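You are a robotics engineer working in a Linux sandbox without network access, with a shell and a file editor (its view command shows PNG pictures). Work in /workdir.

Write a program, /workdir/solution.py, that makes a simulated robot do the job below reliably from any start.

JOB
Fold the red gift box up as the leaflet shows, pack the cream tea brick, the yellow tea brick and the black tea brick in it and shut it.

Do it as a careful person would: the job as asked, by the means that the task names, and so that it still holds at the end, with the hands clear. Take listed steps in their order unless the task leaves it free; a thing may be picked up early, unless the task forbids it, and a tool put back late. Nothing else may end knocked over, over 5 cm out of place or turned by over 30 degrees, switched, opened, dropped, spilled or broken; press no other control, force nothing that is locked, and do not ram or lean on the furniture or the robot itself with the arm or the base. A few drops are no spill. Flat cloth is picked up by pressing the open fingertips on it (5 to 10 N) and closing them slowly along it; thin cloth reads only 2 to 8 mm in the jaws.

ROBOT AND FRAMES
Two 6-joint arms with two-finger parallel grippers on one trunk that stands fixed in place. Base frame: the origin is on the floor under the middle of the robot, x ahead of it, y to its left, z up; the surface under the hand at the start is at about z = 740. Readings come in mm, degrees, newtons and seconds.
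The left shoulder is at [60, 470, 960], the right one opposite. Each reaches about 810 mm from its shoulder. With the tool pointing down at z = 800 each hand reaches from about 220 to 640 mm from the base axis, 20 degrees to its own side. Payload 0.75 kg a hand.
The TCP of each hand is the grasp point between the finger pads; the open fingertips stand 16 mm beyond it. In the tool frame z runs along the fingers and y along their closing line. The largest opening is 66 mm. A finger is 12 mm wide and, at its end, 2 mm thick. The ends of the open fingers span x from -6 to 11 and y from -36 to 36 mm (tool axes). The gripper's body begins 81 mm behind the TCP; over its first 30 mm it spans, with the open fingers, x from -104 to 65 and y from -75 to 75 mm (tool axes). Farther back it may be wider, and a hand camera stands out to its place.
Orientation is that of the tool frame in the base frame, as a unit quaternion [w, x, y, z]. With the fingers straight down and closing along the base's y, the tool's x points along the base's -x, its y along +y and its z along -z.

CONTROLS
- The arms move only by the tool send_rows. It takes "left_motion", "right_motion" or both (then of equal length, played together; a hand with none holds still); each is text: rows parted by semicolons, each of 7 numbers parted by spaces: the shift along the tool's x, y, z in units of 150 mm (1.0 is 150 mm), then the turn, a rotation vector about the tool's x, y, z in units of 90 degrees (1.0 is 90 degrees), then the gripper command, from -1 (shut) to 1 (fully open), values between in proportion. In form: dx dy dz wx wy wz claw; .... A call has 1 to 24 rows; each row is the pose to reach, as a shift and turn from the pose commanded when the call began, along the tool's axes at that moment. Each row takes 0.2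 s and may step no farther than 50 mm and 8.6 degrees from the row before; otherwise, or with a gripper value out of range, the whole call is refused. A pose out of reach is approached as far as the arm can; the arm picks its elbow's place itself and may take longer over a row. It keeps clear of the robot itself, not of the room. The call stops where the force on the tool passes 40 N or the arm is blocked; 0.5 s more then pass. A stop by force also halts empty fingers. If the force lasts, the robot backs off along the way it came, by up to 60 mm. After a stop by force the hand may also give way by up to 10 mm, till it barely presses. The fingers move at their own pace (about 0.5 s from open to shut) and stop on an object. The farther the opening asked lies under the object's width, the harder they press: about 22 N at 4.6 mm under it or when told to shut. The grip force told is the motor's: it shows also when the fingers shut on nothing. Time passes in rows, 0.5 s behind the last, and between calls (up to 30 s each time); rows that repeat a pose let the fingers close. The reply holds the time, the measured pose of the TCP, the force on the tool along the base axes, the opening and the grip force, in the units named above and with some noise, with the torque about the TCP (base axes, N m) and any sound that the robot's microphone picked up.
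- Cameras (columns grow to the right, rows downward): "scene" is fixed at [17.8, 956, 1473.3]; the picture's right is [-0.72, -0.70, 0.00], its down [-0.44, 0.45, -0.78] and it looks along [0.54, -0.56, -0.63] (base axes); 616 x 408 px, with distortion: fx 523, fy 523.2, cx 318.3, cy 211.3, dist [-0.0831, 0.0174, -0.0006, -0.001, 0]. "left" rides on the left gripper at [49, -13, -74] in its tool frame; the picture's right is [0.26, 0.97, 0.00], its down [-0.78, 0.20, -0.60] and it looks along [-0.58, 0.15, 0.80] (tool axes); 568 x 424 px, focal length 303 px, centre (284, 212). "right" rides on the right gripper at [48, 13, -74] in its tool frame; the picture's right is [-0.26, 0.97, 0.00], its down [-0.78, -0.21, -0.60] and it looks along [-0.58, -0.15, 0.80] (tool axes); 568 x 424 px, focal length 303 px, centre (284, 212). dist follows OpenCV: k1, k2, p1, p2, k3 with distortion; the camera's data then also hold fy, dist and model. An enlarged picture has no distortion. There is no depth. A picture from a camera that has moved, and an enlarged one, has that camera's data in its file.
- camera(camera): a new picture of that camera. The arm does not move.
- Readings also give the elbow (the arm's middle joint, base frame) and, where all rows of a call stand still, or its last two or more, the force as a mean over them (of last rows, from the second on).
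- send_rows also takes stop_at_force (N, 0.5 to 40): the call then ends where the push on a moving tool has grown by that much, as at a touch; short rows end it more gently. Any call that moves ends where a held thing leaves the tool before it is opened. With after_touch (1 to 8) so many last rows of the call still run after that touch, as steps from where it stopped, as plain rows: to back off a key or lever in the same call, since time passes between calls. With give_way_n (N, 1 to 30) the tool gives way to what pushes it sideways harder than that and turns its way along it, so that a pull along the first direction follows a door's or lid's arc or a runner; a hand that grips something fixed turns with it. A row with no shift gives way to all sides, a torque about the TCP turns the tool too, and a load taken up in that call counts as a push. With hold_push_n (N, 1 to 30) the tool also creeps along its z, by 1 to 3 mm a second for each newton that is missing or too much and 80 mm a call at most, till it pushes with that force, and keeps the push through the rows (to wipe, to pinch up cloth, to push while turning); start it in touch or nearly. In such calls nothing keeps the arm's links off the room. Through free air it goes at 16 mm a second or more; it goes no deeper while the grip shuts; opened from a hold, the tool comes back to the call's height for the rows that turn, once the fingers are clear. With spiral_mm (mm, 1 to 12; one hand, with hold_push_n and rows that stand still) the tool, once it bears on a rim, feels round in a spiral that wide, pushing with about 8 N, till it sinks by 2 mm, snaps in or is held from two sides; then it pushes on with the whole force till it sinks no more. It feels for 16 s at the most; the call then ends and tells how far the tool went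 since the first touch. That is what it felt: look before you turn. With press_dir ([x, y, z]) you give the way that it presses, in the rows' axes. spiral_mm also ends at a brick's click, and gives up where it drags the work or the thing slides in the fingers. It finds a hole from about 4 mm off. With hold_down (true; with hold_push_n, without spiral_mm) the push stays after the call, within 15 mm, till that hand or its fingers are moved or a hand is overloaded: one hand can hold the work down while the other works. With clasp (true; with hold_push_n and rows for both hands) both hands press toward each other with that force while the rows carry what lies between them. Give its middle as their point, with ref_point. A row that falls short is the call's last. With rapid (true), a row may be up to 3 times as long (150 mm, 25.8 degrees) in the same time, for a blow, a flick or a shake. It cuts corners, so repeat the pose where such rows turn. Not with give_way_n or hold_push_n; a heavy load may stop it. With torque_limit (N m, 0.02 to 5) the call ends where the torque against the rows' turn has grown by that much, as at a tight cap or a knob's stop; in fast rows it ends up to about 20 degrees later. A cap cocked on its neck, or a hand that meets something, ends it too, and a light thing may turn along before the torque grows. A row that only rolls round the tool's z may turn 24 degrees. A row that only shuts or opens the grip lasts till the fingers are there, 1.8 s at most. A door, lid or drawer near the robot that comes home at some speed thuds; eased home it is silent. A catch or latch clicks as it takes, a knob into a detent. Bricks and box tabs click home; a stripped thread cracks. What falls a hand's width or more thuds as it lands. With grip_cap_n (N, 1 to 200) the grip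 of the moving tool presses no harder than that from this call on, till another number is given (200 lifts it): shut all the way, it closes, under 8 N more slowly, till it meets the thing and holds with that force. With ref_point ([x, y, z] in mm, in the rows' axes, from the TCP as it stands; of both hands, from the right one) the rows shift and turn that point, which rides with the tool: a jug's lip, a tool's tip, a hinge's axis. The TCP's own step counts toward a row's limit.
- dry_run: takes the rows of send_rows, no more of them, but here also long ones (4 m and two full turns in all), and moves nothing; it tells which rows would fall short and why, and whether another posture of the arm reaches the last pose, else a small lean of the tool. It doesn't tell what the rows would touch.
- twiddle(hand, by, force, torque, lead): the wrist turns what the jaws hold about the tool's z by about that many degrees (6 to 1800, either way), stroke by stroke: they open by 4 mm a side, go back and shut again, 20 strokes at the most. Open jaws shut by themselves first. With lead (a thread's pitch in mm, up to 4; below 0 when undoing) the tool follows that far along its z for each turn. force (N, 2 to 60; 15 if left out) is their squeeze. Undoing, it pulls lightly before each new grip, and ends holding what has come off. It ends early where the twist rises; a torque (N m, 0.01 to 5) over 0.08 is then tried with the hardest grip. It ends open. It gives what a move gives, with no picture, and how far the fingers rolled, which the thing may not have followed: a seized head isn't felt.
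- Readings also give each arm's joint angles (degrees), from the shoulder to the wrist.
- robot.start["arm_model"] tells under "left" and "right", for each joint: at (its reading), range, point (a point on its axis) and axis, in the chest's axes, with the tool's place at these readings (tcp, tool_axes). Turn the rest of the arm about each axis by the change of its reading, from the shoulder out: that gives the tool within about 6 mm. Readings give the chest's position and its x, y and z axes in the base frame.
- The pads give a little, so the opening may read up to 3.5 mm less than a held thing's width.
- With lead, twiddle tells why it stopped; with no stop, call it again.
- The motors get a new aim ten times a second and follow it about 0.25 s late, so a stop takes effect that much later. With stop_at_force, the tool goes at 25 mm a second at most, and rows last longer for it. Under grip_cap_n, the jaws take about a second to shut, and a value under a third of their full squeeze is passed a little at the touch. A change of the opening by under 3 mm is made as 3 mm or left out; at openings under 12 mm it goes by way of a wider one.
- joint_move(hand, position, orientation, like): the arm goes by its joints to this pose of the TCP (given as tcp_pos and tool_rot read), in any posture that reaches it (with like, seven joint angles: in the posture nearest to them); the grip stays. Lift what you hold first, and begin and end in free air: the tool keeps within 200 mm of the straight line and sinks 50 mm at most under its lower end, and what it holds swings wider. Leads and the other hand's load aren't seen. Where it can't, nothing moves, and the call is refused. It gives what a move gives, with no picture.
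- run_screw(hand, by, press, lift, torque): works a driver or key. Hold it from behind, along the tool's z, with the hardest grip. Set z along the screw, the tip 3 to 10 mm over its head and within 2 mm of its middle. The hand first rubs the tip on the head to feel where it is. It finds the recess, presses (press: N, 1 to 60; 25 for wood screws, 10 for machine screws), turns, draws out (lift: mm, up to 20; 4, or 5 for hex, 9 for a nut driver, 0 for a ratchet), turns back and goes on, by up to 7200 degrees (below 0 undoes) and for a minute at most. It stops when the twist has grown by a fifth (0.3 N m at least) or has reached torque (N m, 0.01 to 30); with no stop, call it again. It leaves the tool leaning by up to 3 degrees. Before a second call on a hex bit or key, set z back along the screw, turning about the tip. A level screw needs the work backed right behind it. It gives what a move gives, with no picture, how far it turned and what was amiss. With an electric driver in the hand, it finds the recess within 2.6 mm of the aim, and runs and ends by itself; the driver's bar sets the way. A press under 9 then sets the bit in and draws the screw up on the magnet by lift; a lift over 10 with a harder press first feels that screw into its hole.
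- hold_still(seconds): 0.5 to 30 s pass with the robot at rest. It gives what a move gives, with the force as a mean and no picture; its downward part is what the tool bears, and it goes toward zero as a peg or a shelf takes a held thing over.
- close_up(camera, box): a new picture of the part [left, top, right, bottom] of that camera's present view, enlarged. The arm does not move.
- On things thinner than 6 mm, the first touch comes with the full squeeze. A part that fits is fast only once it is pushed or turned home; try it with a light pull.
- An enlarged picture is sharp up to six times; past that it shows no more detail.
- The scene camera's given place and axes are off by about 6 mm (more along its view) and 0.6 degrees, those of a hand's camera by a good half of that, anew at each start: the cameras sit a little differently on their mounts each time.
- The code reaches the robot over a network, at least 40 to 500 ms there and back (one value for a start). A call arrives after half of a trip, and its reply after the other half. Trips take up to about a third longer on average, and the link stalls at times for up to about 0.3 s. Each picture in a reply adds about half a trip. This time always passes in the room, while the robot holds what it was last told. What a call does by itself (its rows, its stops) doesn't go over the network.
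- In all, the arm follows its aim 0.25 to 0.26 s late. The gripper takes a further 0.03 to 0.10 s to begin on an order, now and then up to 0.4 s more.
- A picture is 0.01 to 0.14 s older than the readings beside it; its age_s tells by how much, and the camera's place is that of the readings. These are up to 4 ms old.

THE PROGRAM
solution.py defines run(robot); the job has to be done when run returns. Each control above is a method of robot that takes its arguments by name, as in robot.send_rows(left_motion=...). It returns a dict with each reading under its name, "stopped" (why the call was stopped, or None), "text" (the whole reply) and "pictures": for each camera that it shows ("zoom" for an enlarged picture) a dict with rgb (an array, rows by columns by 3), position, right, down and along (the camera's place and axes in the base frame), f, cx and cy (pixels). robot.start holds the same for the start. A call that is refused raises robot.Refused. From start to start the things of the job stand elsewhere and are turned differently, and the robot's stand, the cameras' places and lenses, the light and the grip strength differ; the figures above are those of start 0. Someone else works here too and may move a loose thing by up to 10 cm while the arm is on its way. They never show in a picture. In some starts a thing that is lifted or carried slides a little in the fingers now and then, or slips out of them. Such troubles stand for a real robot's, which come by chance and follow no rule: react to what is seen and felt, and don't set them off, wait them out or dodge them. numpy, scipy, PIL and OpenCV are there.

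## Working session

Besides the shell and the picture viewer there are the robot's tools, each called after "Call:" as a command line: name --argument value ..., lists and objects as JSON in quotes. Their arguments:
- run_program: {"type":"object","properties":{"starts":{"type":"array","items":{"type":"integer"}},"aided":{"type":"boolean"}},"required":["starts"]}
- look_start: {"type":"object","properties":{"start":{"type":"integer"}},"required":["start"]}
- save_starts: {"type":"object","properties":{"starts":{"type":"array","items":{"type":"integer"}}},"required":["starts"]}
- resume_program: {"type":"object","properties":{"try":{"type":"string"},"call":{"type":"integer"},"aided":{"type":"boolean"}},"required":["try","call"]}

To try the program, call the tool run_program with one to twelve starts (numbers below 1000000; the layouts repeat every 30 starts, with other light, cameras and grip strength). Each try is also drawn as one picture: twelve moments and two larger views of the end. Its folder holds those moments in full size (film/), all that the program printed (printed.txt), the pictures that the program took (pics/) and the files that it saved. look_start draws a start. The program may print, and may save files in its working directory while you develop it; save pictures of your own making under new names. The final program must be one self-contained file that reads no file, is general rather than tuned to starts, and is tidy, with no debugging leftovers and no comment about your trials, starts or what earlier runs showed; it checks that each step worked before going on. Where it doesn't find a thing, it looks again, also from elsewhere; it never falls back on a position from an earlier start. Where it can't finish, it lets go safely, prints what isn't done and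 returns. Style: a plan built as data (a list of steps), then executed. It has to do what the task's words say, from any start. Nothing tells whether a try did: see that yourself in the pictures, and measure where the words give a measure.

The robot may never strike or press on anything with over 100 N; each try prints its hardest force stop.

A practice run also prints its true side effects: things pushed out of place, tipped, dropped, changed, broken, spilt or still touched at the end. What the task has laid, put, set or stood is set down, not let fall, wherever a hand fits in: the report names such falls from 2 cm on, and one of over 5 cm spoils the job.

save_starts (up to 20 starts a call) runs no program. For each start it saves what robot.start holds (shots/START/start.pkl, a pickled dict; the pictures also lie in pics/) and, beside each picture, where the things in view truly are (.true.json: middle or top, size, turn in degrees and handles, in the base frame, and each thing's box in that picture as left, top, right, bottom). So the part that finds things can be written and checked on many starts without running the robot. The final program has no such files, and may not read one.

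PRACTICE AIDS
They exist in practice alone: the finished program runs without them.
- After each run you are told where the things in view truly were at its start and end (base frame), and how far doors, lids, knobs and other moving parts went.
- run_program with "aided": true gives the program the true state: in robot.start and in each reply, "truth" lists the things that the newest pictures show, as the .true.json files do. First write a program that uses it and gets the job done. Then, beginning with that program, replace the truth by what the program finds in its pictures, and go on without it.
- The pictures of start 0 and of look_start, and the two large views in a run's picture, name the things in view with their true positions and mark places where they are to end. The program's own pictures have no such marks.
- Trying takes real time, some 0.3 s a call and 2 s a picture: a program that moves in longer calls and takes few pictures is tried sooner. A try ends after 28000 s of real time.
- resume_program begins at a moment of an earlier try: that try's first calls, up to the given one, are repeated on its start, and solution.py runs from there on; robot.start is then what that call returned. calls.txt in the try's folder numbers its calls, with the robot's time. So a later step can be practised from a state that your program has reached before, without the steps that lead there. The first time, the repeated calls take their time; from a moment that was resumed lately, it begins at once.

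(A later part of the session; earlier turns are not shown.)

View /workdir/tmp/m0.png

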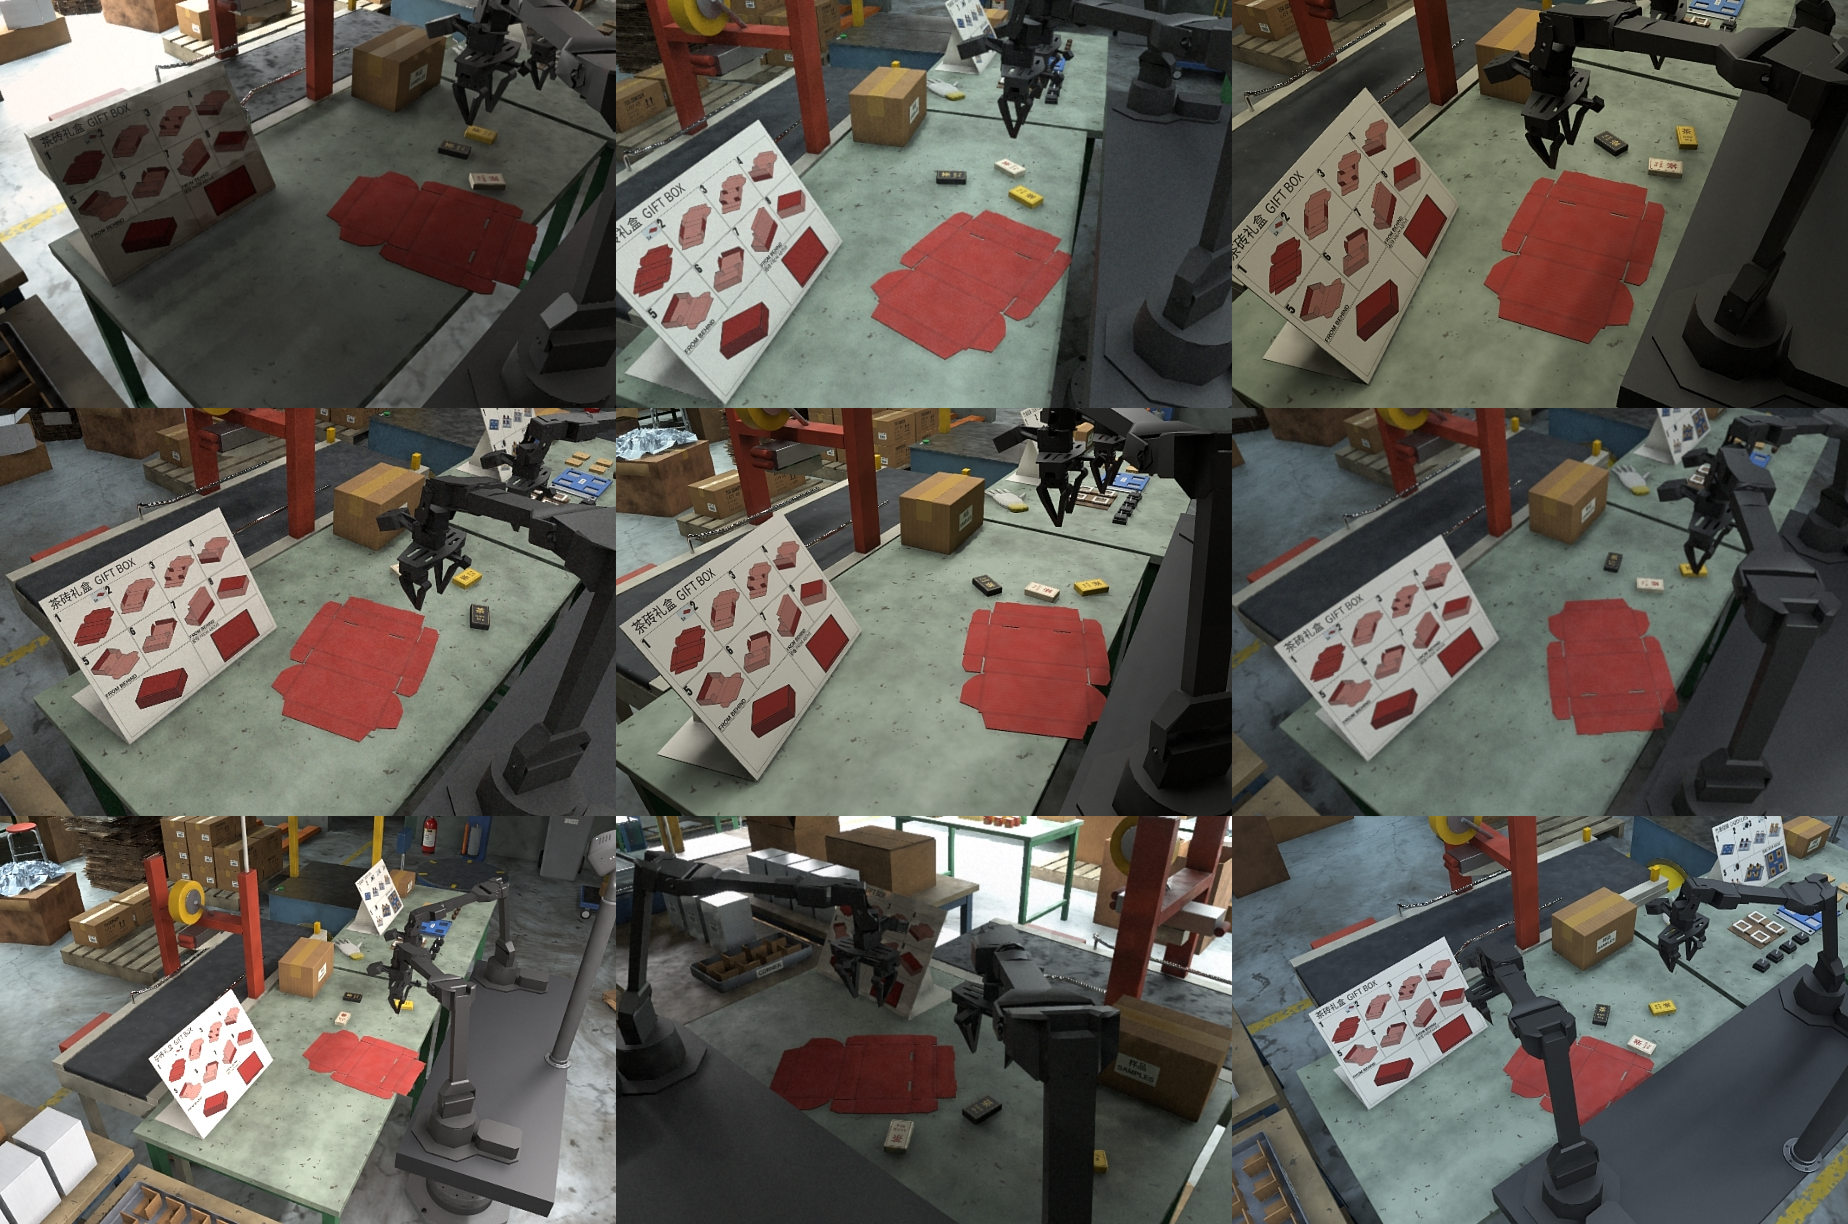

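View /workdir/tmp/m1.png

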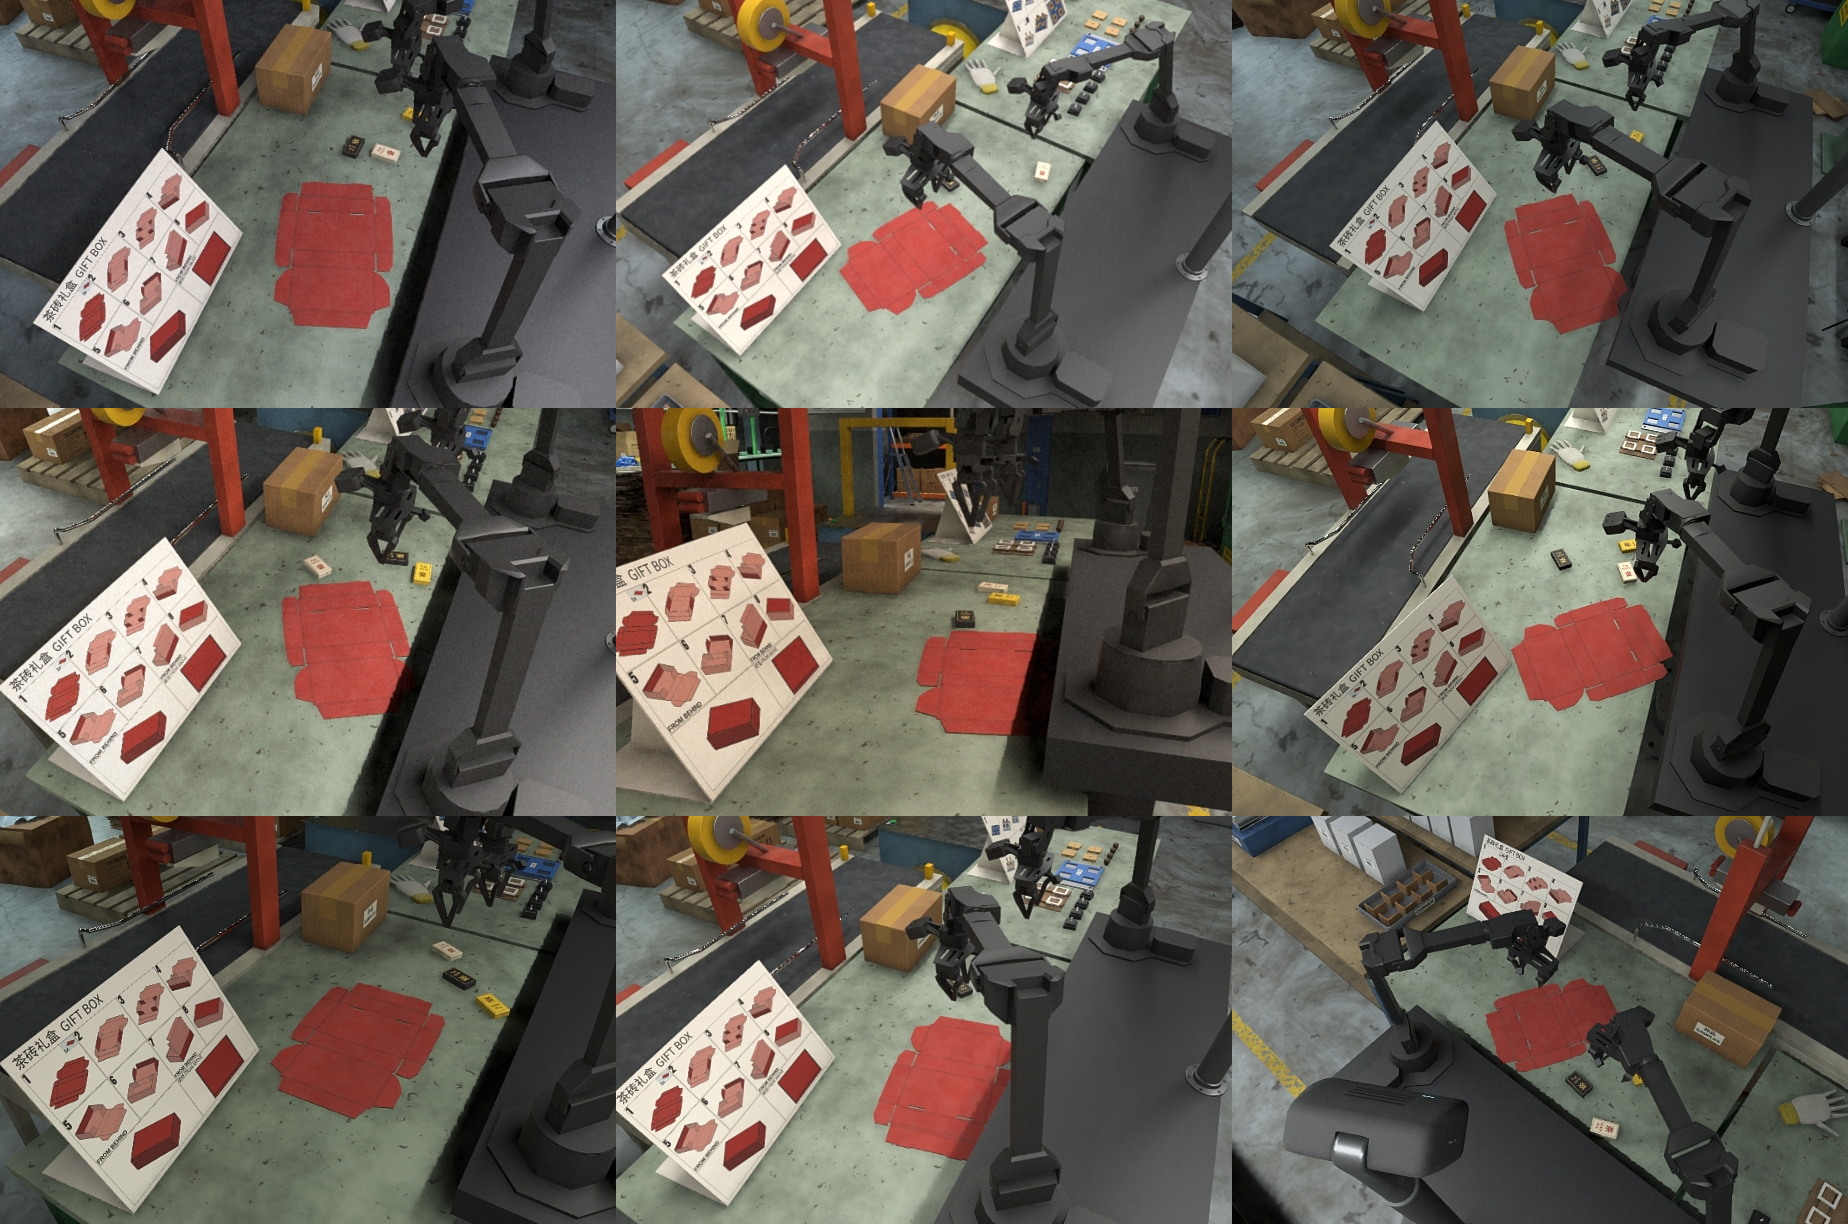

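```bash
cd /workdir; cat > solution.py <<'EOF'
import numpy as np
from scipy.spatial.transform import Rotation as Rot
from PIL import Image
def run(robot):
    # look at leaflet with left camera
    n=np.array([np.cos(np.radians(7)),np.sin(np.radians(7)),0])
    al=n*np.cos(np.radians(25))+np.array([0,0,-np.sin(np.radians(25))])
    rt=np.cross(al,[0,0,1.]); rt/=np.linalg.norm(rt); 
    for i,b in enumerate([[10,170,130,330],[100,130,220,260],[40,260,200,360],[150,100,260,260]]):
        r=robot.close_up(camera='scene',box=b)
    R=Rot.from_euler('z',5,degrees=True)*Rot.from_euler('y',180-30,degrees=True)
    q=R.as_quat(); q=[q[3],q[0],q[1],q[2]]
    r=robot.joint_move(hand='left',position=[480,480,940],orientation=q)
    print(r['text'])
    r=robot.camera(camera='left')
EOF
```

```text
(no output)
```

Call:
run_program --starts '[4]' --aided true

```text
start 4: the program ran to its end; ended at 3 s after 6 calls; force stops 0; side effects: none; picture: runs/003_start4/film.png
truly, at the start (base frame, mm): red gift box middle [361.0, 93.0, 741.0], turned 20.0 degrees; tea brick middle [420.0, -109.0, 749.0], turned 86.0 degrees; red gift box inside top [360.0, 95.0, 743.0], turned 20.0 degrees; tea brick middle [320.0, -192.0, 749.0], turned 137.0 degrees; tea brick middle [551.0, -73.0, 749.0], turned 56.0 degrees; red gift box left front ear middle [273.0, -30.0, 741.0], turned to -0.0 degrees (shut 90.0, open 0.0); red gift box back wall middle [332.0, 172.0, 741.0], turned to -0.0 degrees (shut 90.0, open 0.0); red gift box inner wall middle [406.0, -35.0, 741.0], turned to -0.0 degrees (shut 90.0, open 0.0); red gift box wall top middle [398.0, -11.0, 741.0], turned to -0.0 degrees (shut 90.0, open 0.0); red gift box front wall middle [389.0,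 14.0, 741.0], turned to -0.0 degrees (shut 90.0, open 0.0); red gift box lid middle [306.0, 247.0, 741.0], turned to -0.0 degrees (shut 90.0, open 0.0); red gift box left back ear middle [216.0, 130.0, 741.0], turned to 0.0 degrees (shut 90.0, open 0.0); red gift box left side middle [244.0, 51.0, 741.0], turned to 0.0 degrees (shut 90.0, open 0.0); red gift box right back ear middle [449.0, 213.0, 741.0], turned to 0.0 degrees (shut 90.0, open 0.0); red gift box right side middle [478.0, 135.0, 741.0], turned to 0.0 degrees (shut 90.0, open 0.0); red gift box left lid wing middle [198.0, 211.0, 741.0], turned to 0.0 degrees (shut 90.0, open 0.0)
truly, at the end (base frame, mm): red gift box middle [361.0, 93.0, 741.0], turned 20.0 degrees; tea brick middle [420.0, -109.0, 749.0], turned 86.0 degrees; red gift box inside top [360.0, 95.0, 743.0], turned 20.0 degrees; tea brick middle [320.0, -192.0, 749.0], turned 137.0 degrees; tea brick middle [551.0, -73.0, 749.0], turned 56.0 degrees; red gift box right lid wing middle [412.0, 287.0, 741.0], turned to 0.0 degrees (shut 90.0, open 0.0); leaflet middle [751.0, 459.0, 873.0], turned -76.0 degrees; red gift box lid flap middle [281.0, 317.0, 741.0], turned to 0.0 degrees (shut 90.0, open 0.0); red gift box left front ear middle [273.0, -30.0, 741.0], turned to -0.0 degrees (shut 90.0, open 0.0); red gift box inner wall middle [406.0, -35.0, 741.0], turned to -0.0 degrees (shut 90.0, open 0.0); red gift box right back ear middle [449.0, 213.0, 741.0], turned to 0.0 degrees (shut 90.0, open 0.0); red gift box wall top middle [398.0, -11.0, 741.0], turned to -0.0 degrees (shut 90.0, open 0.0); red gift box front wall middle [389.0, 14.0, 741.0], turned to -0.0 degrees (shut 90.0, open 0.0); red gift box lid middle [306.0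, 247.0, 741.0], turned to -0.0 degrees (shut 90.0, open 0.0); red gift box left side middle [244.0, 51.0, 741.0], turned to 0.0 degrees (shut 90.0, open 0.0); red gift box back wall middle [332.0, 172.0, 741.0], turned to -0.0 degrees (shut 90.0, open 0.0)
truly, parts that move: red gift box left front ear turns from 90 (shut) to 0 (open) degrees: -0 at the start, -0 to -0 on the way, -0 at the end; red gift box back wall turns from 90 (shut) to 0 (open) degrees: -0 at the start, -0 to -0 on the way, -0 at the end; red gift box inner wall turns from 90 (shut) to 0 (open) degrees: -0 at the start, -0 to -0 on the way, -0 at the end; red gift box wall top turns from 90 (shut) to 0 (open) degrees: -0 at the start, -0 to -0 on the way, -0 at the end; red gift box front wall turns from 90 (shut) to 0 (open) degrees: -0 at the start, -0 to -0 on the way, -0 at the end; red gift box lid turns from 90 (shut) to 0 (open) degrees: -0 at the start, -0 to -0 on the way, -0 at the end; red gift box left back ear turns from 90 (shut) to 0 (open) degrees: 0 at the start, 0 to 0 on the way, 0 at the end; red gift box left side turns from 90 (shut) to 0 (open) degrees: 0 at the start, 0 to 0 on the way, 0 at the end
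clock: 3.0
left_tcp_pos: [479.0, 478.8, 926.1]
left_tool_rot: [0.241, -0.042, 0.97, 0.011]
left_wrist_force: [12.2, -1.7, -0.9]
left_ft_torque: [-0.04, 0.34, 0.08]
left_gripper_width: 66.0
left_finger_force: 0.0
left_joint angles: [-0.1, 1.9, 0.0, 119.3, -4.5, 31.1, 8.1]
left_elbow: [128.9, 470.1, 1258.1]
right_tcp_pos: [323.0, -146.0, 1031.7]
right_tool_rot: [-0.004, 0.0, 1.0, -0.005]
right_wrist_force: [0.3, 1.0, -0.5]
right_ft_torque: [0.0, -0.09, -0.05]
right_gripper_width: 66.0
right_finger_force: 0.0
right_joint angles: [51.0, 11.9, 0.0, 79.9, 0.0, 89.0, 50.9]
right_elbow: [136.0, -376.8, 1241.0]
chest position: [0.0, -0.0, 960.0]
chest axes: [[1.0, 0.0, 0.0], [0.0, 1.0, 0.0], [0.0, 0.0, 1.0]]
```

```bash
cd /workdir; ls runs/003_start4/pics; python3 -c "
from PIL import Image
import numpy as np,glob
ims=[Image.open(f).convert('RGB') for f in sorted(glob.glob('runs/003_start4/pics/00[1-9]*.png'))]
print([i.size for i in ims])
W=Image.new('RGB',(1700,1000))
x=y=0
for i in ims:
    if x+i.size[0]>1700: x=0;y+=500
    W.paste(i,(x,y)); x+=i.size[0]
W.save('tmp/a.png')
"
```

```text
000_left.json
000_left.png
000_right.json
000_right.png
000_scene.json
000_scene.png
001_zoom.json
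001_zoom.png
002_zoom.json
002_zoom.png
003_zoom.json
003_zoom.png
004_zoom.json
004_zoom.png
006_left.json
006_left.png
[(616, 411), (616, 411), (616, 411), (616, 411), (568, 424)]
```

View /workdir/tmp/a.png

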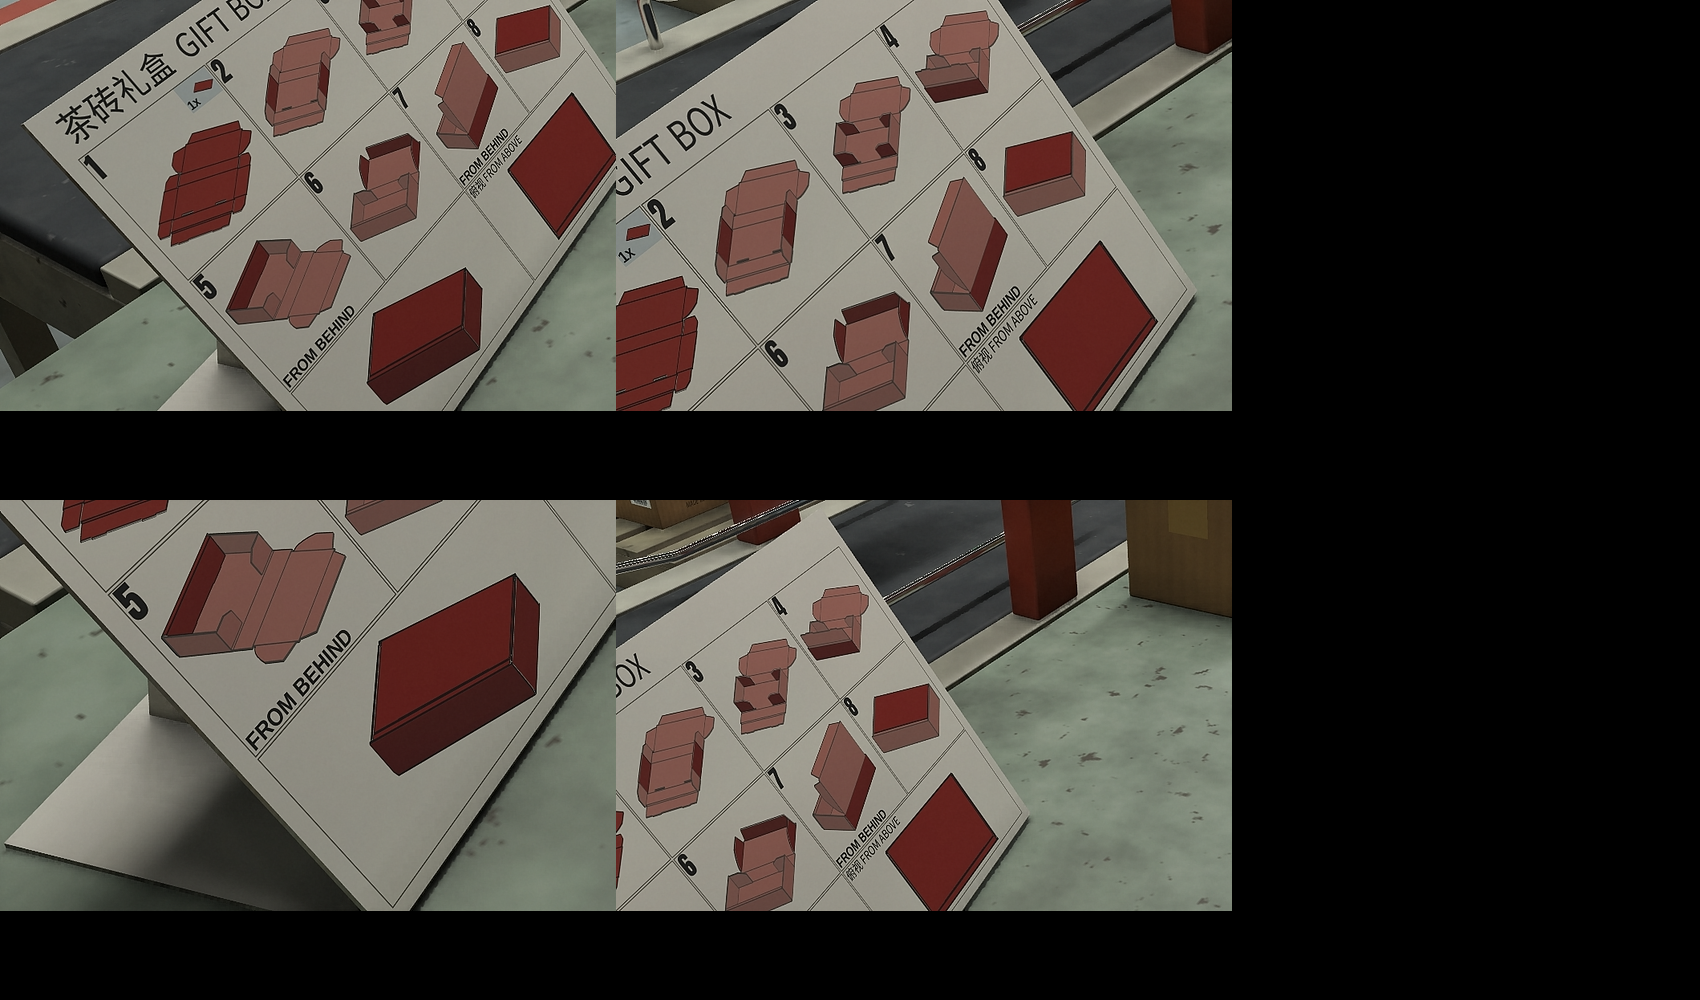

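View /workdir/runs/003_start4/pics/006_left.png

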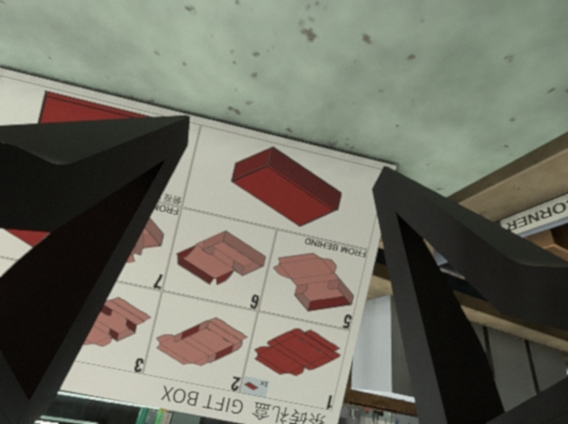

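```bash
cd /workdir; cat > solution.py <<'EOF'
import numpy as np
from scipy.spatial.transform import Rotation as Rot
from PIL import Image
def run(robot):
    # panels in scene image
    for c in [(57,272),(103,239),(140,213),(172,190),(88,312),(133,275),(170,246),(197,222),(155,322),(212,268)]:
        pass
    P=[(75,242),(103,197),(131,174),(165,150),(98,290),(132,256),(162,226),(190,196),(150,315),(210,240)]
    for (u,v) in P:
        r=robot.close_up(camera='scene',box=[u-50,v-34,u+50,v+34])
EOF
```

```text
(no output)
```

Call:
run_program --starts '[4]' --aided true

```text
start 4: the program ran to its end; ended at 2 s after 10 calls; force stops 0; side effects: none; picture: runs/004_start4/film.png
truly, at the start (base frame, mm): red gift box middle [361.0, 93.0, 741.0], turned 20.0 degrees; tea brick middle [420.0, -109.0, 749.0], turned 86.0 degrees; red gift box inside top [360.0, 95.0, 743.0], turned 20.0 degrees; tea brick middle [320.0, -192.0, 749.0], turned 137.0 degrees; tea brick middle [551.0, -73.0, 749.0], turned 56.0 degrees; red gift box left front ear middle [273.0, -30.0, 741.0], turned to -0.0 degrees (shut 90.0, open 0.0); red gift box back wall middle [332.0, 172.0, 741.0], turned to -0.0 degrees (shut 90.0, open 0.0); red gift box inner wall middle [406.0, -35.0, 741.0], turned to -0.0 degrees (shut 90.0, open 0.0); red gift box wall top middle [398.0, -11.0, 741.0], turned to -0.0 degrees (shut 90.0, open 0.0); red gift box front wall middle [389.0, 14.0, 741.0], turned to -0.0 degrees (shut 90.0, open 0.0); red gift box lid middle [306.0, 247.0, 741.0], turned to -0.0 degrees (shut 90.0, open 0.0); red gift box left back ear middle [216.0, 130.0, 741.0], turned to 0.0 degrees (shut 90.0, open 0.0); red gift box left side middle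 [244.0, 51.0, 741.0], turned to 0.0 degrees (shut 90.0, open 0.0); red gift box right back ear middle [449.0, 213.0, 741.0], turned to 0.0 degrees (shut 90.0, open 0.0); red gift box right side middle [478.0, 135.0, 741.0], turned to 0.0 degrees (shut 90.0, open 0.0); red gift box left lid wing middle [198.0, 211.0, 741.0], turned to 0.0 degrees (shut 90.0, open 0.0)
truly, at the end (base frame, mm): red gift box middle [361.0, 93.0, 741.0], turned 20.0 degrees; tea brick middle [420.0, -109.0, 749.0], turned 86.0 degrees; red gift box inside top [360.0, 95.0, 743.0], turned 20.0 degrees; tea brick middle [320.0, -192.0, 749.0], turned 137.0 degrees; tea brick middle [551.0, -73.0, 749.0], turned 56.0 degrees; red gift box left front ear middle [273.0, -30.0, 741.0], turned to -0.0 degrees (shut 90.0, open 0.0); red gift box back wall middle [332.0, 172.0, 741.0], turned to -0.0 degrees (shut 90.0, open 0.0); red gift box inner wall middle [406.0, -35.0, 741.0], turned to -0.0 degrees (shut 90.0, open 0.0); red gift box wall top middle [398.0, -11.0, 741.0], turned to -0.0 degrees (shut 90.0, open 0.0); red gift box front wall middle [389.0, 14.0, 741.0], turned to -0.0 degrees (shut 90.0, open 0.0); red gift box lid middle [306.0, 247.0, 741.0], turned to -0.0 degrees (shut 90.0, open 0.0); red gift box left back ear middle [216.0, 130.0, 741.0], turned to 0.0 degrees (shut 90.0, open 0.0); red gift box left side middle [244.0, 51.0, 741.0], turned to 0.0 degrees (shut 90.0, open 0.0); red gift box right back ear middle [449.0, 213.0, 741.0], turned to 0.0 degrees (shut 90.0, open 0.0); red gift box right side middle [478.0, 135.0, 741.0], turned to 0.0 degrees (shut 90.0, open 0.0); red gift box left lid wing middle [198.0, 211.0, 741.0], turned to 0.0 degrees (shut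 90.0, open 0.0)
truly, parts that move: red gift box left front ear turns from 90 (shut) to 0 (open) degrees: -0 at the start, -0 to -0 on the way, -0 at the end; red gift box back wall turns from 90 (shut) to 0 (open) degrees: -0 at the start, -0 to -0 on the way, -0 at the end; red gift box inner wall turns from 90 (shut) to 0 (open) degrees: -0 at the start, -0 to -0 on the way, -0 at the end; red gift box wall top turns from 90 (shut) to 0 (open) degrees: -0 at the start, -0 to -0 on the way, -0 at the end; red gift box front wall turns from 90 (shut) to 0 (open) degrees: -0 at the start, -0 to -0 on the way, -0 at the end; red gift box lid turns from 90 (shut) to 0 (open) degrees: -0 at the start, -0 to -0 on the way, -0 at the end; red gift box left back ear turns from 90 (shut) to 0 (open) degrees: 0 at the start, 0 to 0 on the way, 0 at the end; red gift box left side turns from 90 (shut) to 0 (open) degrees: 0 at the start, 0 to 0 on the way, 0 at the end
```

```bash
cd /workdir; python3 -c "
from PIL import Image
import numpy as np,glob
ims=[Image.open(f).convert('RGB') for f in sorted(glob.glob('runs/004_start4/pics/0*zoom.png'))]
print([i.size for i in ims])
W=Image.new('RGB',(616*3,411*3))
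for k,i in enumerate(ims[:9]):
    a=np.asarray(i).astype(float); a=np.clip((a/150)**0.8*255,0,255).astype('uint8')
    W.paste(Image.fromarray(a),(616*(k%3),411*(k//3)))
W.save('tmp/a.png')
"
```

```text
[(616, 411), (616, 411), (616, 411), (616, 411), (616, 411), (616, 411), (616, 411), (616, 411), (616, 411), (616, 411)]
```

View /workdir/tmp/a.png

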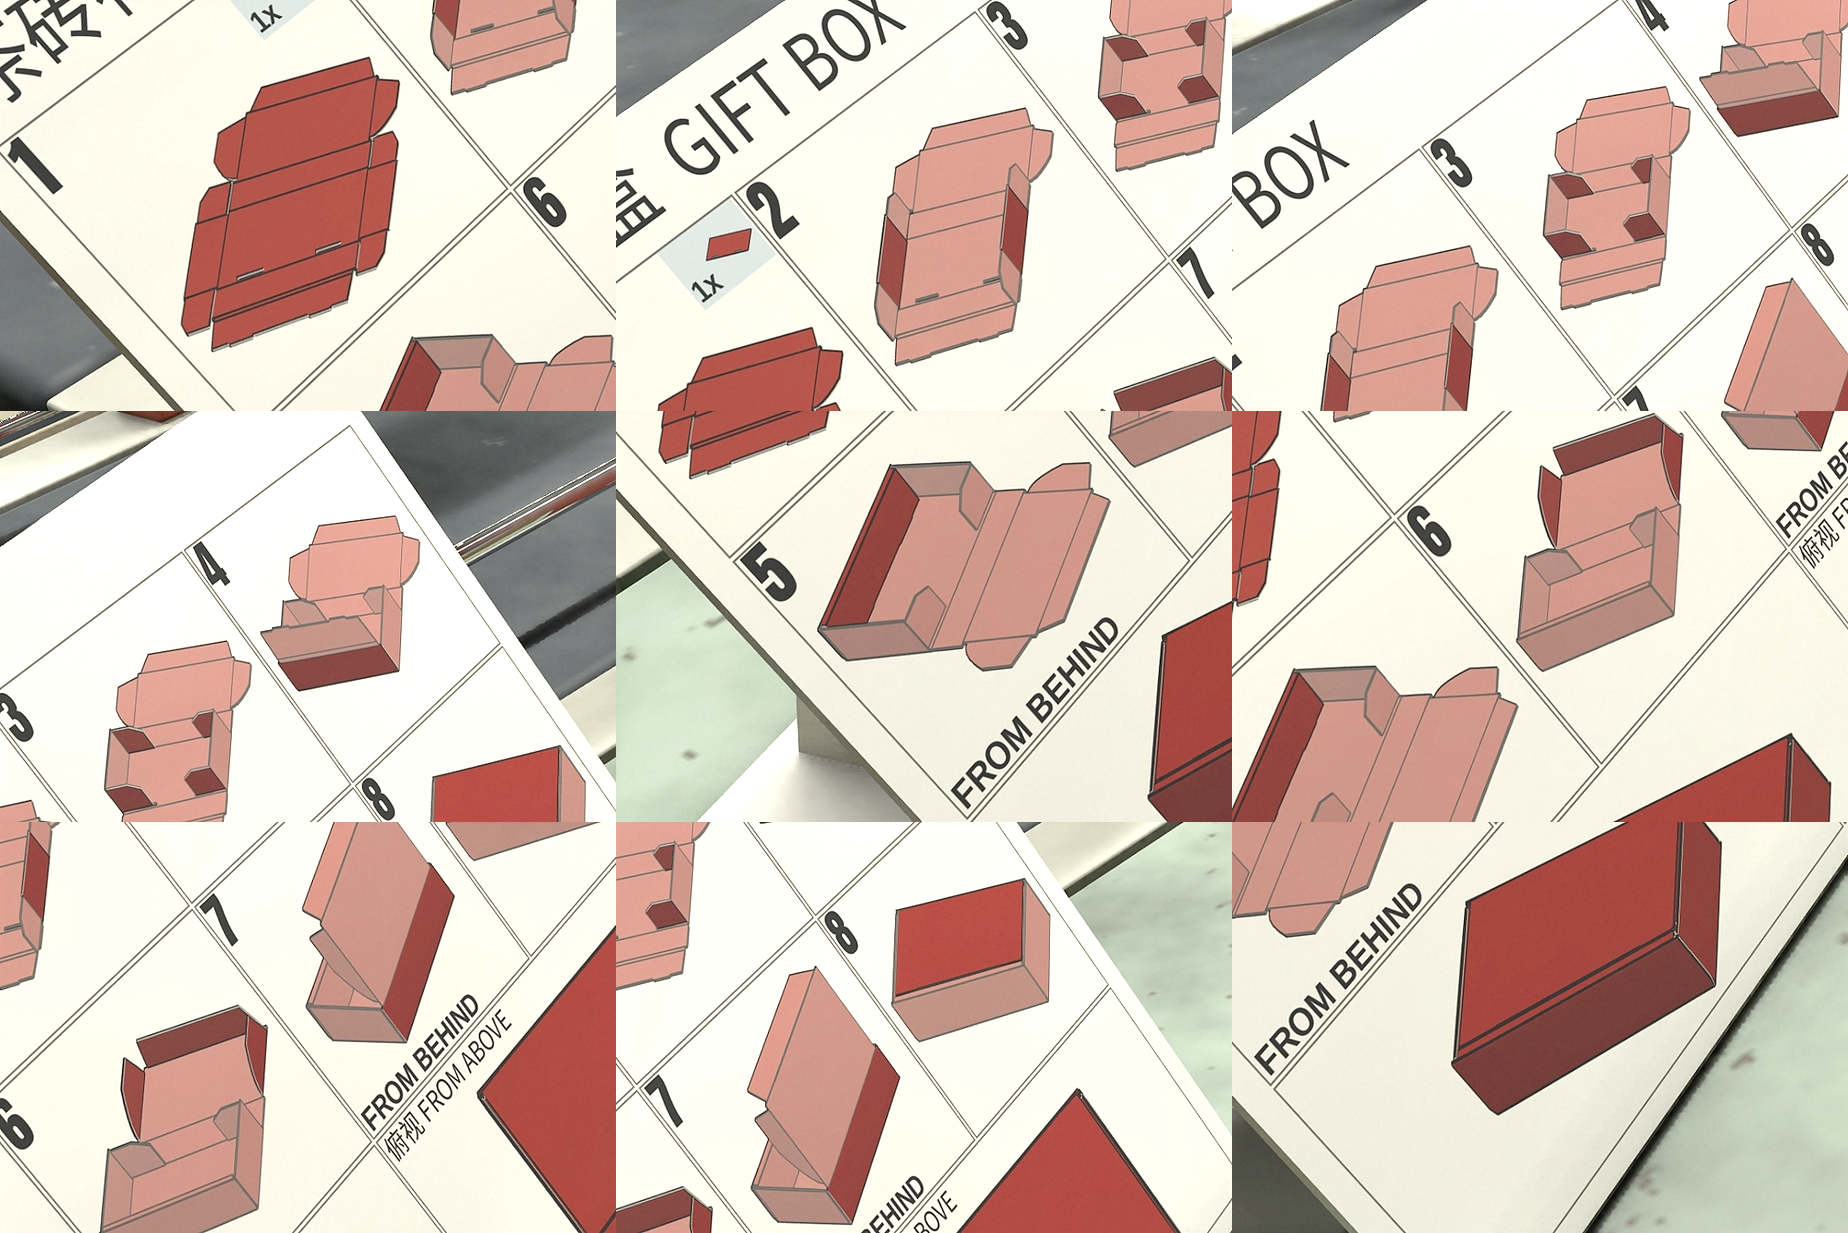

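```bash
cd /workdir
python3 -c "
import json,glob,numpy as np,collections
D=collections.defaultdict(lambda: collections.defaultdict(list))
for s in range(20):
    T={}
    for f in glob.glob(f'shots/{s}/pics/*.true.json'):
        for t in json.load(open(f))['things']: T[t['name']]=t
    b=T['red gift box']; c=np.array(b['centre'])
    y=np.radians(b['yaw'])
    # refine yaw
    R=np.array([[np.cos(y),np.sin(y),0],[-np.sin(y),np.cos(y),0],[0,0,1]])
    for n,t in T.items():
        if n.startswith('red gift box '):
            for k in('centre','pivot','top'):
                if k in t: D[n][k].append(R@(np.array(t[k])-c))
            if 'handles' in t: D[n]['h'].append(R@(np.array(t['handles'][0])-c))
            if 'axis' in t: D[n]['ax'].append(R@np.array(t['axis']))
        elif n not in('red gift box','tea brick'): print(s,n,t.get('centre'),t.get('size'),t.get('yaw'))
for n in sorted(D):
    print(n[13:],{k:np.round(np.mean(v,0),1).tolist() for k,v in D[n].items()},len(list(D[n].values())[0]))
"
```

```text
8 leaflet [727.0, 520.0, 873.0] [420.0, 193.0, 265.0] -83.0
9 samples carton [755.0, -310.0, 815.0] [250.0, 160.0, 150.0] -87.0
back wall {'centre': [0.2, 84.3, 0.0], 'pivot': [0.0, 61.6, 0.0], 'ax': [1.0, -0.0, 0.0]} 20
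front wall {'centre': [-0.1, -84.3, 0.0], 'pivot': [0.0, -61.5, 0.0], 'ax': [-1.0, 0.0, 0.0]} 18
inner wall {'centre': [-0.3, -135.6, 0.0], 'pivot': [-0.4, -113.4, 0.0], 'h': [-0.2, -149.7, 0.0], 'ax': [-1.0, 0.0, 0.0]} 16
inside {'top': [0.1, 1.6, 2.0]} 20
left back ear {'centre': [-123.9, 83.8, 0.0], 'pivot': [-124.6, 58.4, 0.0], 'h': [-114.7, 102.9, 0.0], 'ax': [1.0, -0.0, 0.0]} 18
left front ear {'centre': [-124.2, -86.3, 0.0], 'pivot': [-125.0, -58.0, 0.0], 'h': [-115.0, -108.6, 0.0], 'ax': [-1.0, 0.0, 0.0]} 15
left lid wing {'centre': [-113.3, 166.0, 0.0], 'pivot': [-96.9, 163.5, 0.0], 'h': [-125.7, 176.4, 0.0], 'ax': [0.0, 1.0, 0.0]} 11
left side {'centre': [-124.2, 0.3, 0.0], 'pivot': [-101.5, 0.2, 0.0], 'ax': [0.0, 1.0, 0.0]} 20
lid {'centre': [0.3, 163.3, 0.0], 'pivot': [0.2, 106.5, 0.0], 'ax': [1.0, -0.0, 0.0]} 20
lid flap {'centre': [0.3, 237.8, 0.0], 'pivot': [0.3, 219.4, 0.0], 'h': [0.3, 248.4, 0.0], 'ax': [1.0, -0.0, 0.0]} 8
right back ear {'centre': [124.0, 83.4, 0.0], 'pivot': [124.8, 58.0, 0.0], 'h': [119.9, 102.4, 0.0], 'ax': [1.0, -0.0, 0.0]} 18
right front ear {'centre': [124.1, -86.9, 0.0], 'pivot': [124.9, -58.2, 0.0], 'h': [119.7, -109.2, 0.0], 'ax': [-1.0, 0.0, 0.0]} 12
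right lid wing {'centre': [114.1, 165.7, 0.0], 'pivot': [97.3, 163.0, 0.0], 'h': [126.4, 175.8, 0.0], 'ax': [-0.0, -1.0, 0.0]} 7
right side {'centre': [124.2, -0.2, 0.0], 'pivot': [101.4, -0.2, 0.0], 'ax': [-0.0, -1.0, 0.0]} 17
wall top {'centre': [-0.3, -110.1, 0.0], 'pivot': [-0.3, -106.6, 0.0], 'ax': [-1.0, 0.0, 0.0]} 18
```

```bash
cd /workdir; pip list 2>/dev/null; which gcc g++ cc
```

```text
which: no gcc in (/usr/local/sbin:/usr/local/bin:/usr/sbin:/usr/bin:/sbin:/bin)
which: no g++ in (/usr/local/sbin:/usr/local/bin:/usr/sbin:/usr/bin:/sbin:/bin)
which: no cc in (/usr/local/sbin:/usr/local/bin:/usr/sbin:/usr/bin:/sbin:/bin)
```

```bash
cd /workdir; cat > solution.py <<'EOF'
import numpy as np, time, os
from scipy.spatial.transform import Rotation as Rot
def run(robot):
    print(os.getcwd(), os.listdir('.'))
    def show(r):
        print({k:v for k,v in r.items() if k not in('pictures','truth','text') and not k.startswith('right') and not k.startswith('chest')}, list(r['pictures'].keys()) if r.get('pictures') else None)
    t=time.time()
    r=robot.send_rows(left_motion='0 0 0.3 0 0 0 1; 0 0 0.6 0 0 0 1;0 0 0.6 0 0 0 1'); show(r); print(r['text']); print(time.time()-t); t=time.time()
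    r=robot.hold_still(seconds=1); show(r); print(time.time()-t); t=time.time()
    r=robot.send_rows(left_motion='0 0 -0.3 0 0 0 -1; 0 0 -0.6 0 0 0 -1;0 0 -0.6 0 0 0 -1'); show(r); print(time.time()-t); t=time.time()
    r=robot.hold_still(seconds=1); show(r)
    r=robot.dry_run(left_motion='-3 0 0 0 0 0 1'); print(r)
    r=robot.camera(camera='left'); print([t['name'] for t in r['truth']]);print(time.time()-t); t=time.time()
    for b in [[340,180,420,240],[410,180,490,240],[340,230,420,290],[410,230,490,290],[340,280,420,340],[410,280,490,340],[330,180,510,340],[390,0,500,130]]:
        r=robot.close_up(camera='scene',box=b)
    print(time.time()-t)
EOF
```

```text
(no output)
```

Call:
run_program --starts '[4]' --aided true

```text
start 4: the program ran to its end; ended at 8 s after 14 calls; force stops 0; side effects: none; picture: runs/005_start4/film.png
truly, at the start (base frame, mm): red gift box middle [361.0, 93.0, 741.0], turned 20.0 degrees; tea brick middle [420.0, -109.0, 749.0], turned 86.0 degrees; red gift box inside top [360.0, 95.0, 743.0], turned 20.0 degrees; tea brick middle [320.0, -192.0, 749.0], turned 137.0 degrees; tea brick middle [551.0, -73.0, 749.0], turned 56.0 degrees; red gift box left front ear middle [273.0, -30.0, 741.0], turned to -0.0 degrees (shut 90.0, open 0.0); red gift box back wall middle [332.0, 172.0, 741.0], turned to -0.0 degrees (shut 90.0, open 0.0); red gift box inner wall middle [406.0, -35.0, 741.0], turned to -0.0 degrees (shut 90.0, open 0.0); red gift box wall top middle [398.0, -11.0, 741.0], turned to -0.0 degrees (shut 90.0, open 0.0); red gift box front wall middle [389.0, 14.0, 741.0], turned to -0.0 degrees (shut 90.0, open 0.0); red gift box lid middle [306.0, 247.0, 741.0], turned to -0.0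 degrees (shut 90.0, open 0.0); red gift box left back ear middle [216.0, 130.0, 741.0], turned to 0.0 degrees (shut 90.0, open 0.0); red gift box left side middle [244.0, 51.0, 741.0], turned to 0.0 degrees (shut 90.0, open 0.0); red gift box right back ear middle [449.0, 213.0, 741.0], turned to 0.0 degrees (shut 90.0, open 0.0); red gift box right side middle [478.0, 135.0, 741.0], turned to 0.0 degrees (shut 90.0, open 0.0); red gift box left lid wing middle [198.0, 211.0, 741.0], turned to 0.0 degrees (shut 90.0, open 0.0)
truly, at the end (base frame, mm): red gift box middle [361.0, 93.0, 741.0], turned 20.0 degrees; tea brick middle [420.0, -109.0, 749.0], turned 86.0 degrees; red gift box inside top [360.0, 95.0, 743.0], turned 20.0 degrees; tea brick middle [320.0, -192.0, 749.0], turned 137.0 degrees; tea brick middle [551.0, -73.0, 749.0], turned 56.0 degrees; red gift box left front ear middle [273.0, -30.0, 741.0], turned to -0.0 degrees (shut 90.0, open 0.0); red gift box back wall middle [332.0, 172.0, 741.0], turned to -0.0 degrees (shut 90.0, open 0.0); red gift box inner wall middle [406.0, -35.0, 741.0], turned to -0.0 degrees (shut 90.0, open 0.0); red gift box wall top middle [398.0, -11.0, 741.0], turned to -0.0 degrees (shut 90.0, open 0.0); red gift box lid middle [306.0, 247.0, 741.0], turned to -0.0 degrees (shut 90.0, open 0.0); red gift box left back ear middle [216.0, 130.0, 741.0], turned to 0.0 degrees (shut 90.0, open 0.0); red gift box front wall middle [389.0, 14.0, 741.0], turned to -0.0 degrees (shut 90.0, open 0.0); red gift box left side middle [244.0, 51.0, 741.0], turned to 0.0 degrees (shut 90.0, open 0.0); red gift box right back ear middle [449.0, 213.0, 741.0], turned to 0.0 degrees (shut 90.0, open 0.0); red gift box right side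 middle [478.0, 135.0, 741.0], turned to 0.0 degrees (shut 90.0, open 0.0); red gift box left lid wing middle [198.0, 211.0, 741.0], turned to 0.0 degrees (shut 90.0, open 0.0)
truly, parts that move: red gift box left front ear turns from 90 (shut) to 0 (open) degrees: -0 at the start, -0 to -0 on the way, -0 at the end; red gift box back wall turns from 90 (shut) to 0 (open) degrees: -0 at the start, -0 to -0 on the way, -0 at the end; red gift box inner wall turns from 90 (shut) to 0 (open) degrees: -0 at the start, -0 to -0 on the way, -0 at the end; red gift box wall top turns from 90 (shut) to 0 (open) degrees: -0 at the start, -0 to -0 on the way, -0 at the end; red gift box front wall turns from 90 (shut) to 0 (open) degrees: -0 at the start, -0 to -0 on the way, -0 at the end; red gift box lid turns from 90 (shut) to 0 (open) degrees: -0 at the start, -0 to -0 on the way, -0 at the end; red gift box left back ear turns from 90 (shut) to 0 (open) degrees: 0 at the start, 0 to 0 on the way, 0 at the end; red gift box left side turns from 90 (shut) to 0 (open) degrees: 0 at the start, 0 to 0 on the way, 0 at the end
ut_open': [90.0, 0.0]}, {'name': 'red gift box left front ear', 'centre': [273.0, -30.0, 741.0], 'handles': [[289.0, -48.0, 741.0]], 'moves': 'turns', 'axis': [-0.94, -0.34, 0.0], 'pivot': [263.0, -4.0, 741.0], 'now': -0.0, 'shut_open': [90.0, 0.0]}, {'name': 'red gift box inner wall', 'centre': [406.0, -35.0, 741.0], 'handles': [[411.0, -48.0, 741.0]], 'moves': 'turns', 'axis': [-0.94, -0.34, 0.0], 'pivot': [399.0, -14.0, 741.0], 'now': -0.0, 'shut_open': [90.0, 0.0]}, {'name': 'red gift box wall top', 'centre': [398.0, -11.0, 741.0], 'moves': 'turns', 'axis': [-0.94, -0.34, 0.0], 'pivot': [397.0, -7.0, 741.0], 'now': -0.0, 'shut_open': [90.0, 0.0]}, {'name':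 'red gift box lid', 'centre': [306.0, 247.0, 741.0], 'moves': 'turns', 'axis': [0.94, 0.34, 0.0], 'pivot': [325.0, 193.0, 741.0], 'now': -0.0, 'shut_open': [90.0, 0.0]}, {'name': 'red gift box left back ear', 'centre': [216.0, 130.0, 741.0], 'handles': [[218.0, 151.0, 741.0]], 'moves': 'turns', 'axis': [0.94, 0.34, 0.0], 'pivot': [224.0, 106.0, 741.0], 'now': 0.0, 'shut_open': [90.0, 0.0]}, {'name': 'red gift box left side', 'centre': [244.0, 51.0, 741.0], 'moves': 'turns', 'axis': [-0.34, 0.94, 0.0], 'pivot': [265.0, 59.0, 741.0], 'now': 0.0, 'shut_open': [90.0, 0.0]}, {'name': 'red gift box front wall', 'centre': [389.0, 14.0, 741.0], 'moves': 'turns', 'axis': [-0.94, -0.34, 0.0], 'pivot': [381.0, 35.0, 741.0], 'now': -0.0, 'shut_open': [90.0, 0.0]}, {'name': 'red gift box right back ear', 'centre': [449.0, 213.0, 741.0], 'handles': [[439.0, 230.0, 741.0]], 'moves': 'turns', 'axis': [0.94, 0.34, 0.0], 'pivot': [459.0, 190.0, 741.0], 'now': 0.0, 'shut_open': [90.0, 0.0]}, {'name': 'red gift box right side', 'centre': [478.0, 135.0, 741.0], 'moves': 'turns', 'axis': [0.34, -0.94, 0.0], 'pivot': [456.0, 127.0, 741.0], 'now': 0.0, 'shut_open': [90.0, 0.0]}, {'name': 'red gift box left lid wing', 'centre': [198.0, 211.0, 741.0], 'handles': [[183.0, 217.0, 741.0]], 'moves': 'turns', 'axis': [-0.34, 0.94, 0.0], 'pivot': [214.0, 214.0, 741.0], 'now': 0.0, 'shut_open': [90.0, 0.0]}], 'pictures': {}}
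['red gift box', 'tea brick', 'red gift box inside', 'tea brick', 'tea brick', 'red gift box back wall', 'red gift box left front ear', 'red gift box inner wall', 'red gift box wall top', 'red gift box lid', 'red gift box left back ear', 'red gift box left side', 'red gift box front wall', 'red gift box right back ear', 'red gift box right side', 'red gift box left lid wing']
1.336768388748169
3.058835744857788
```

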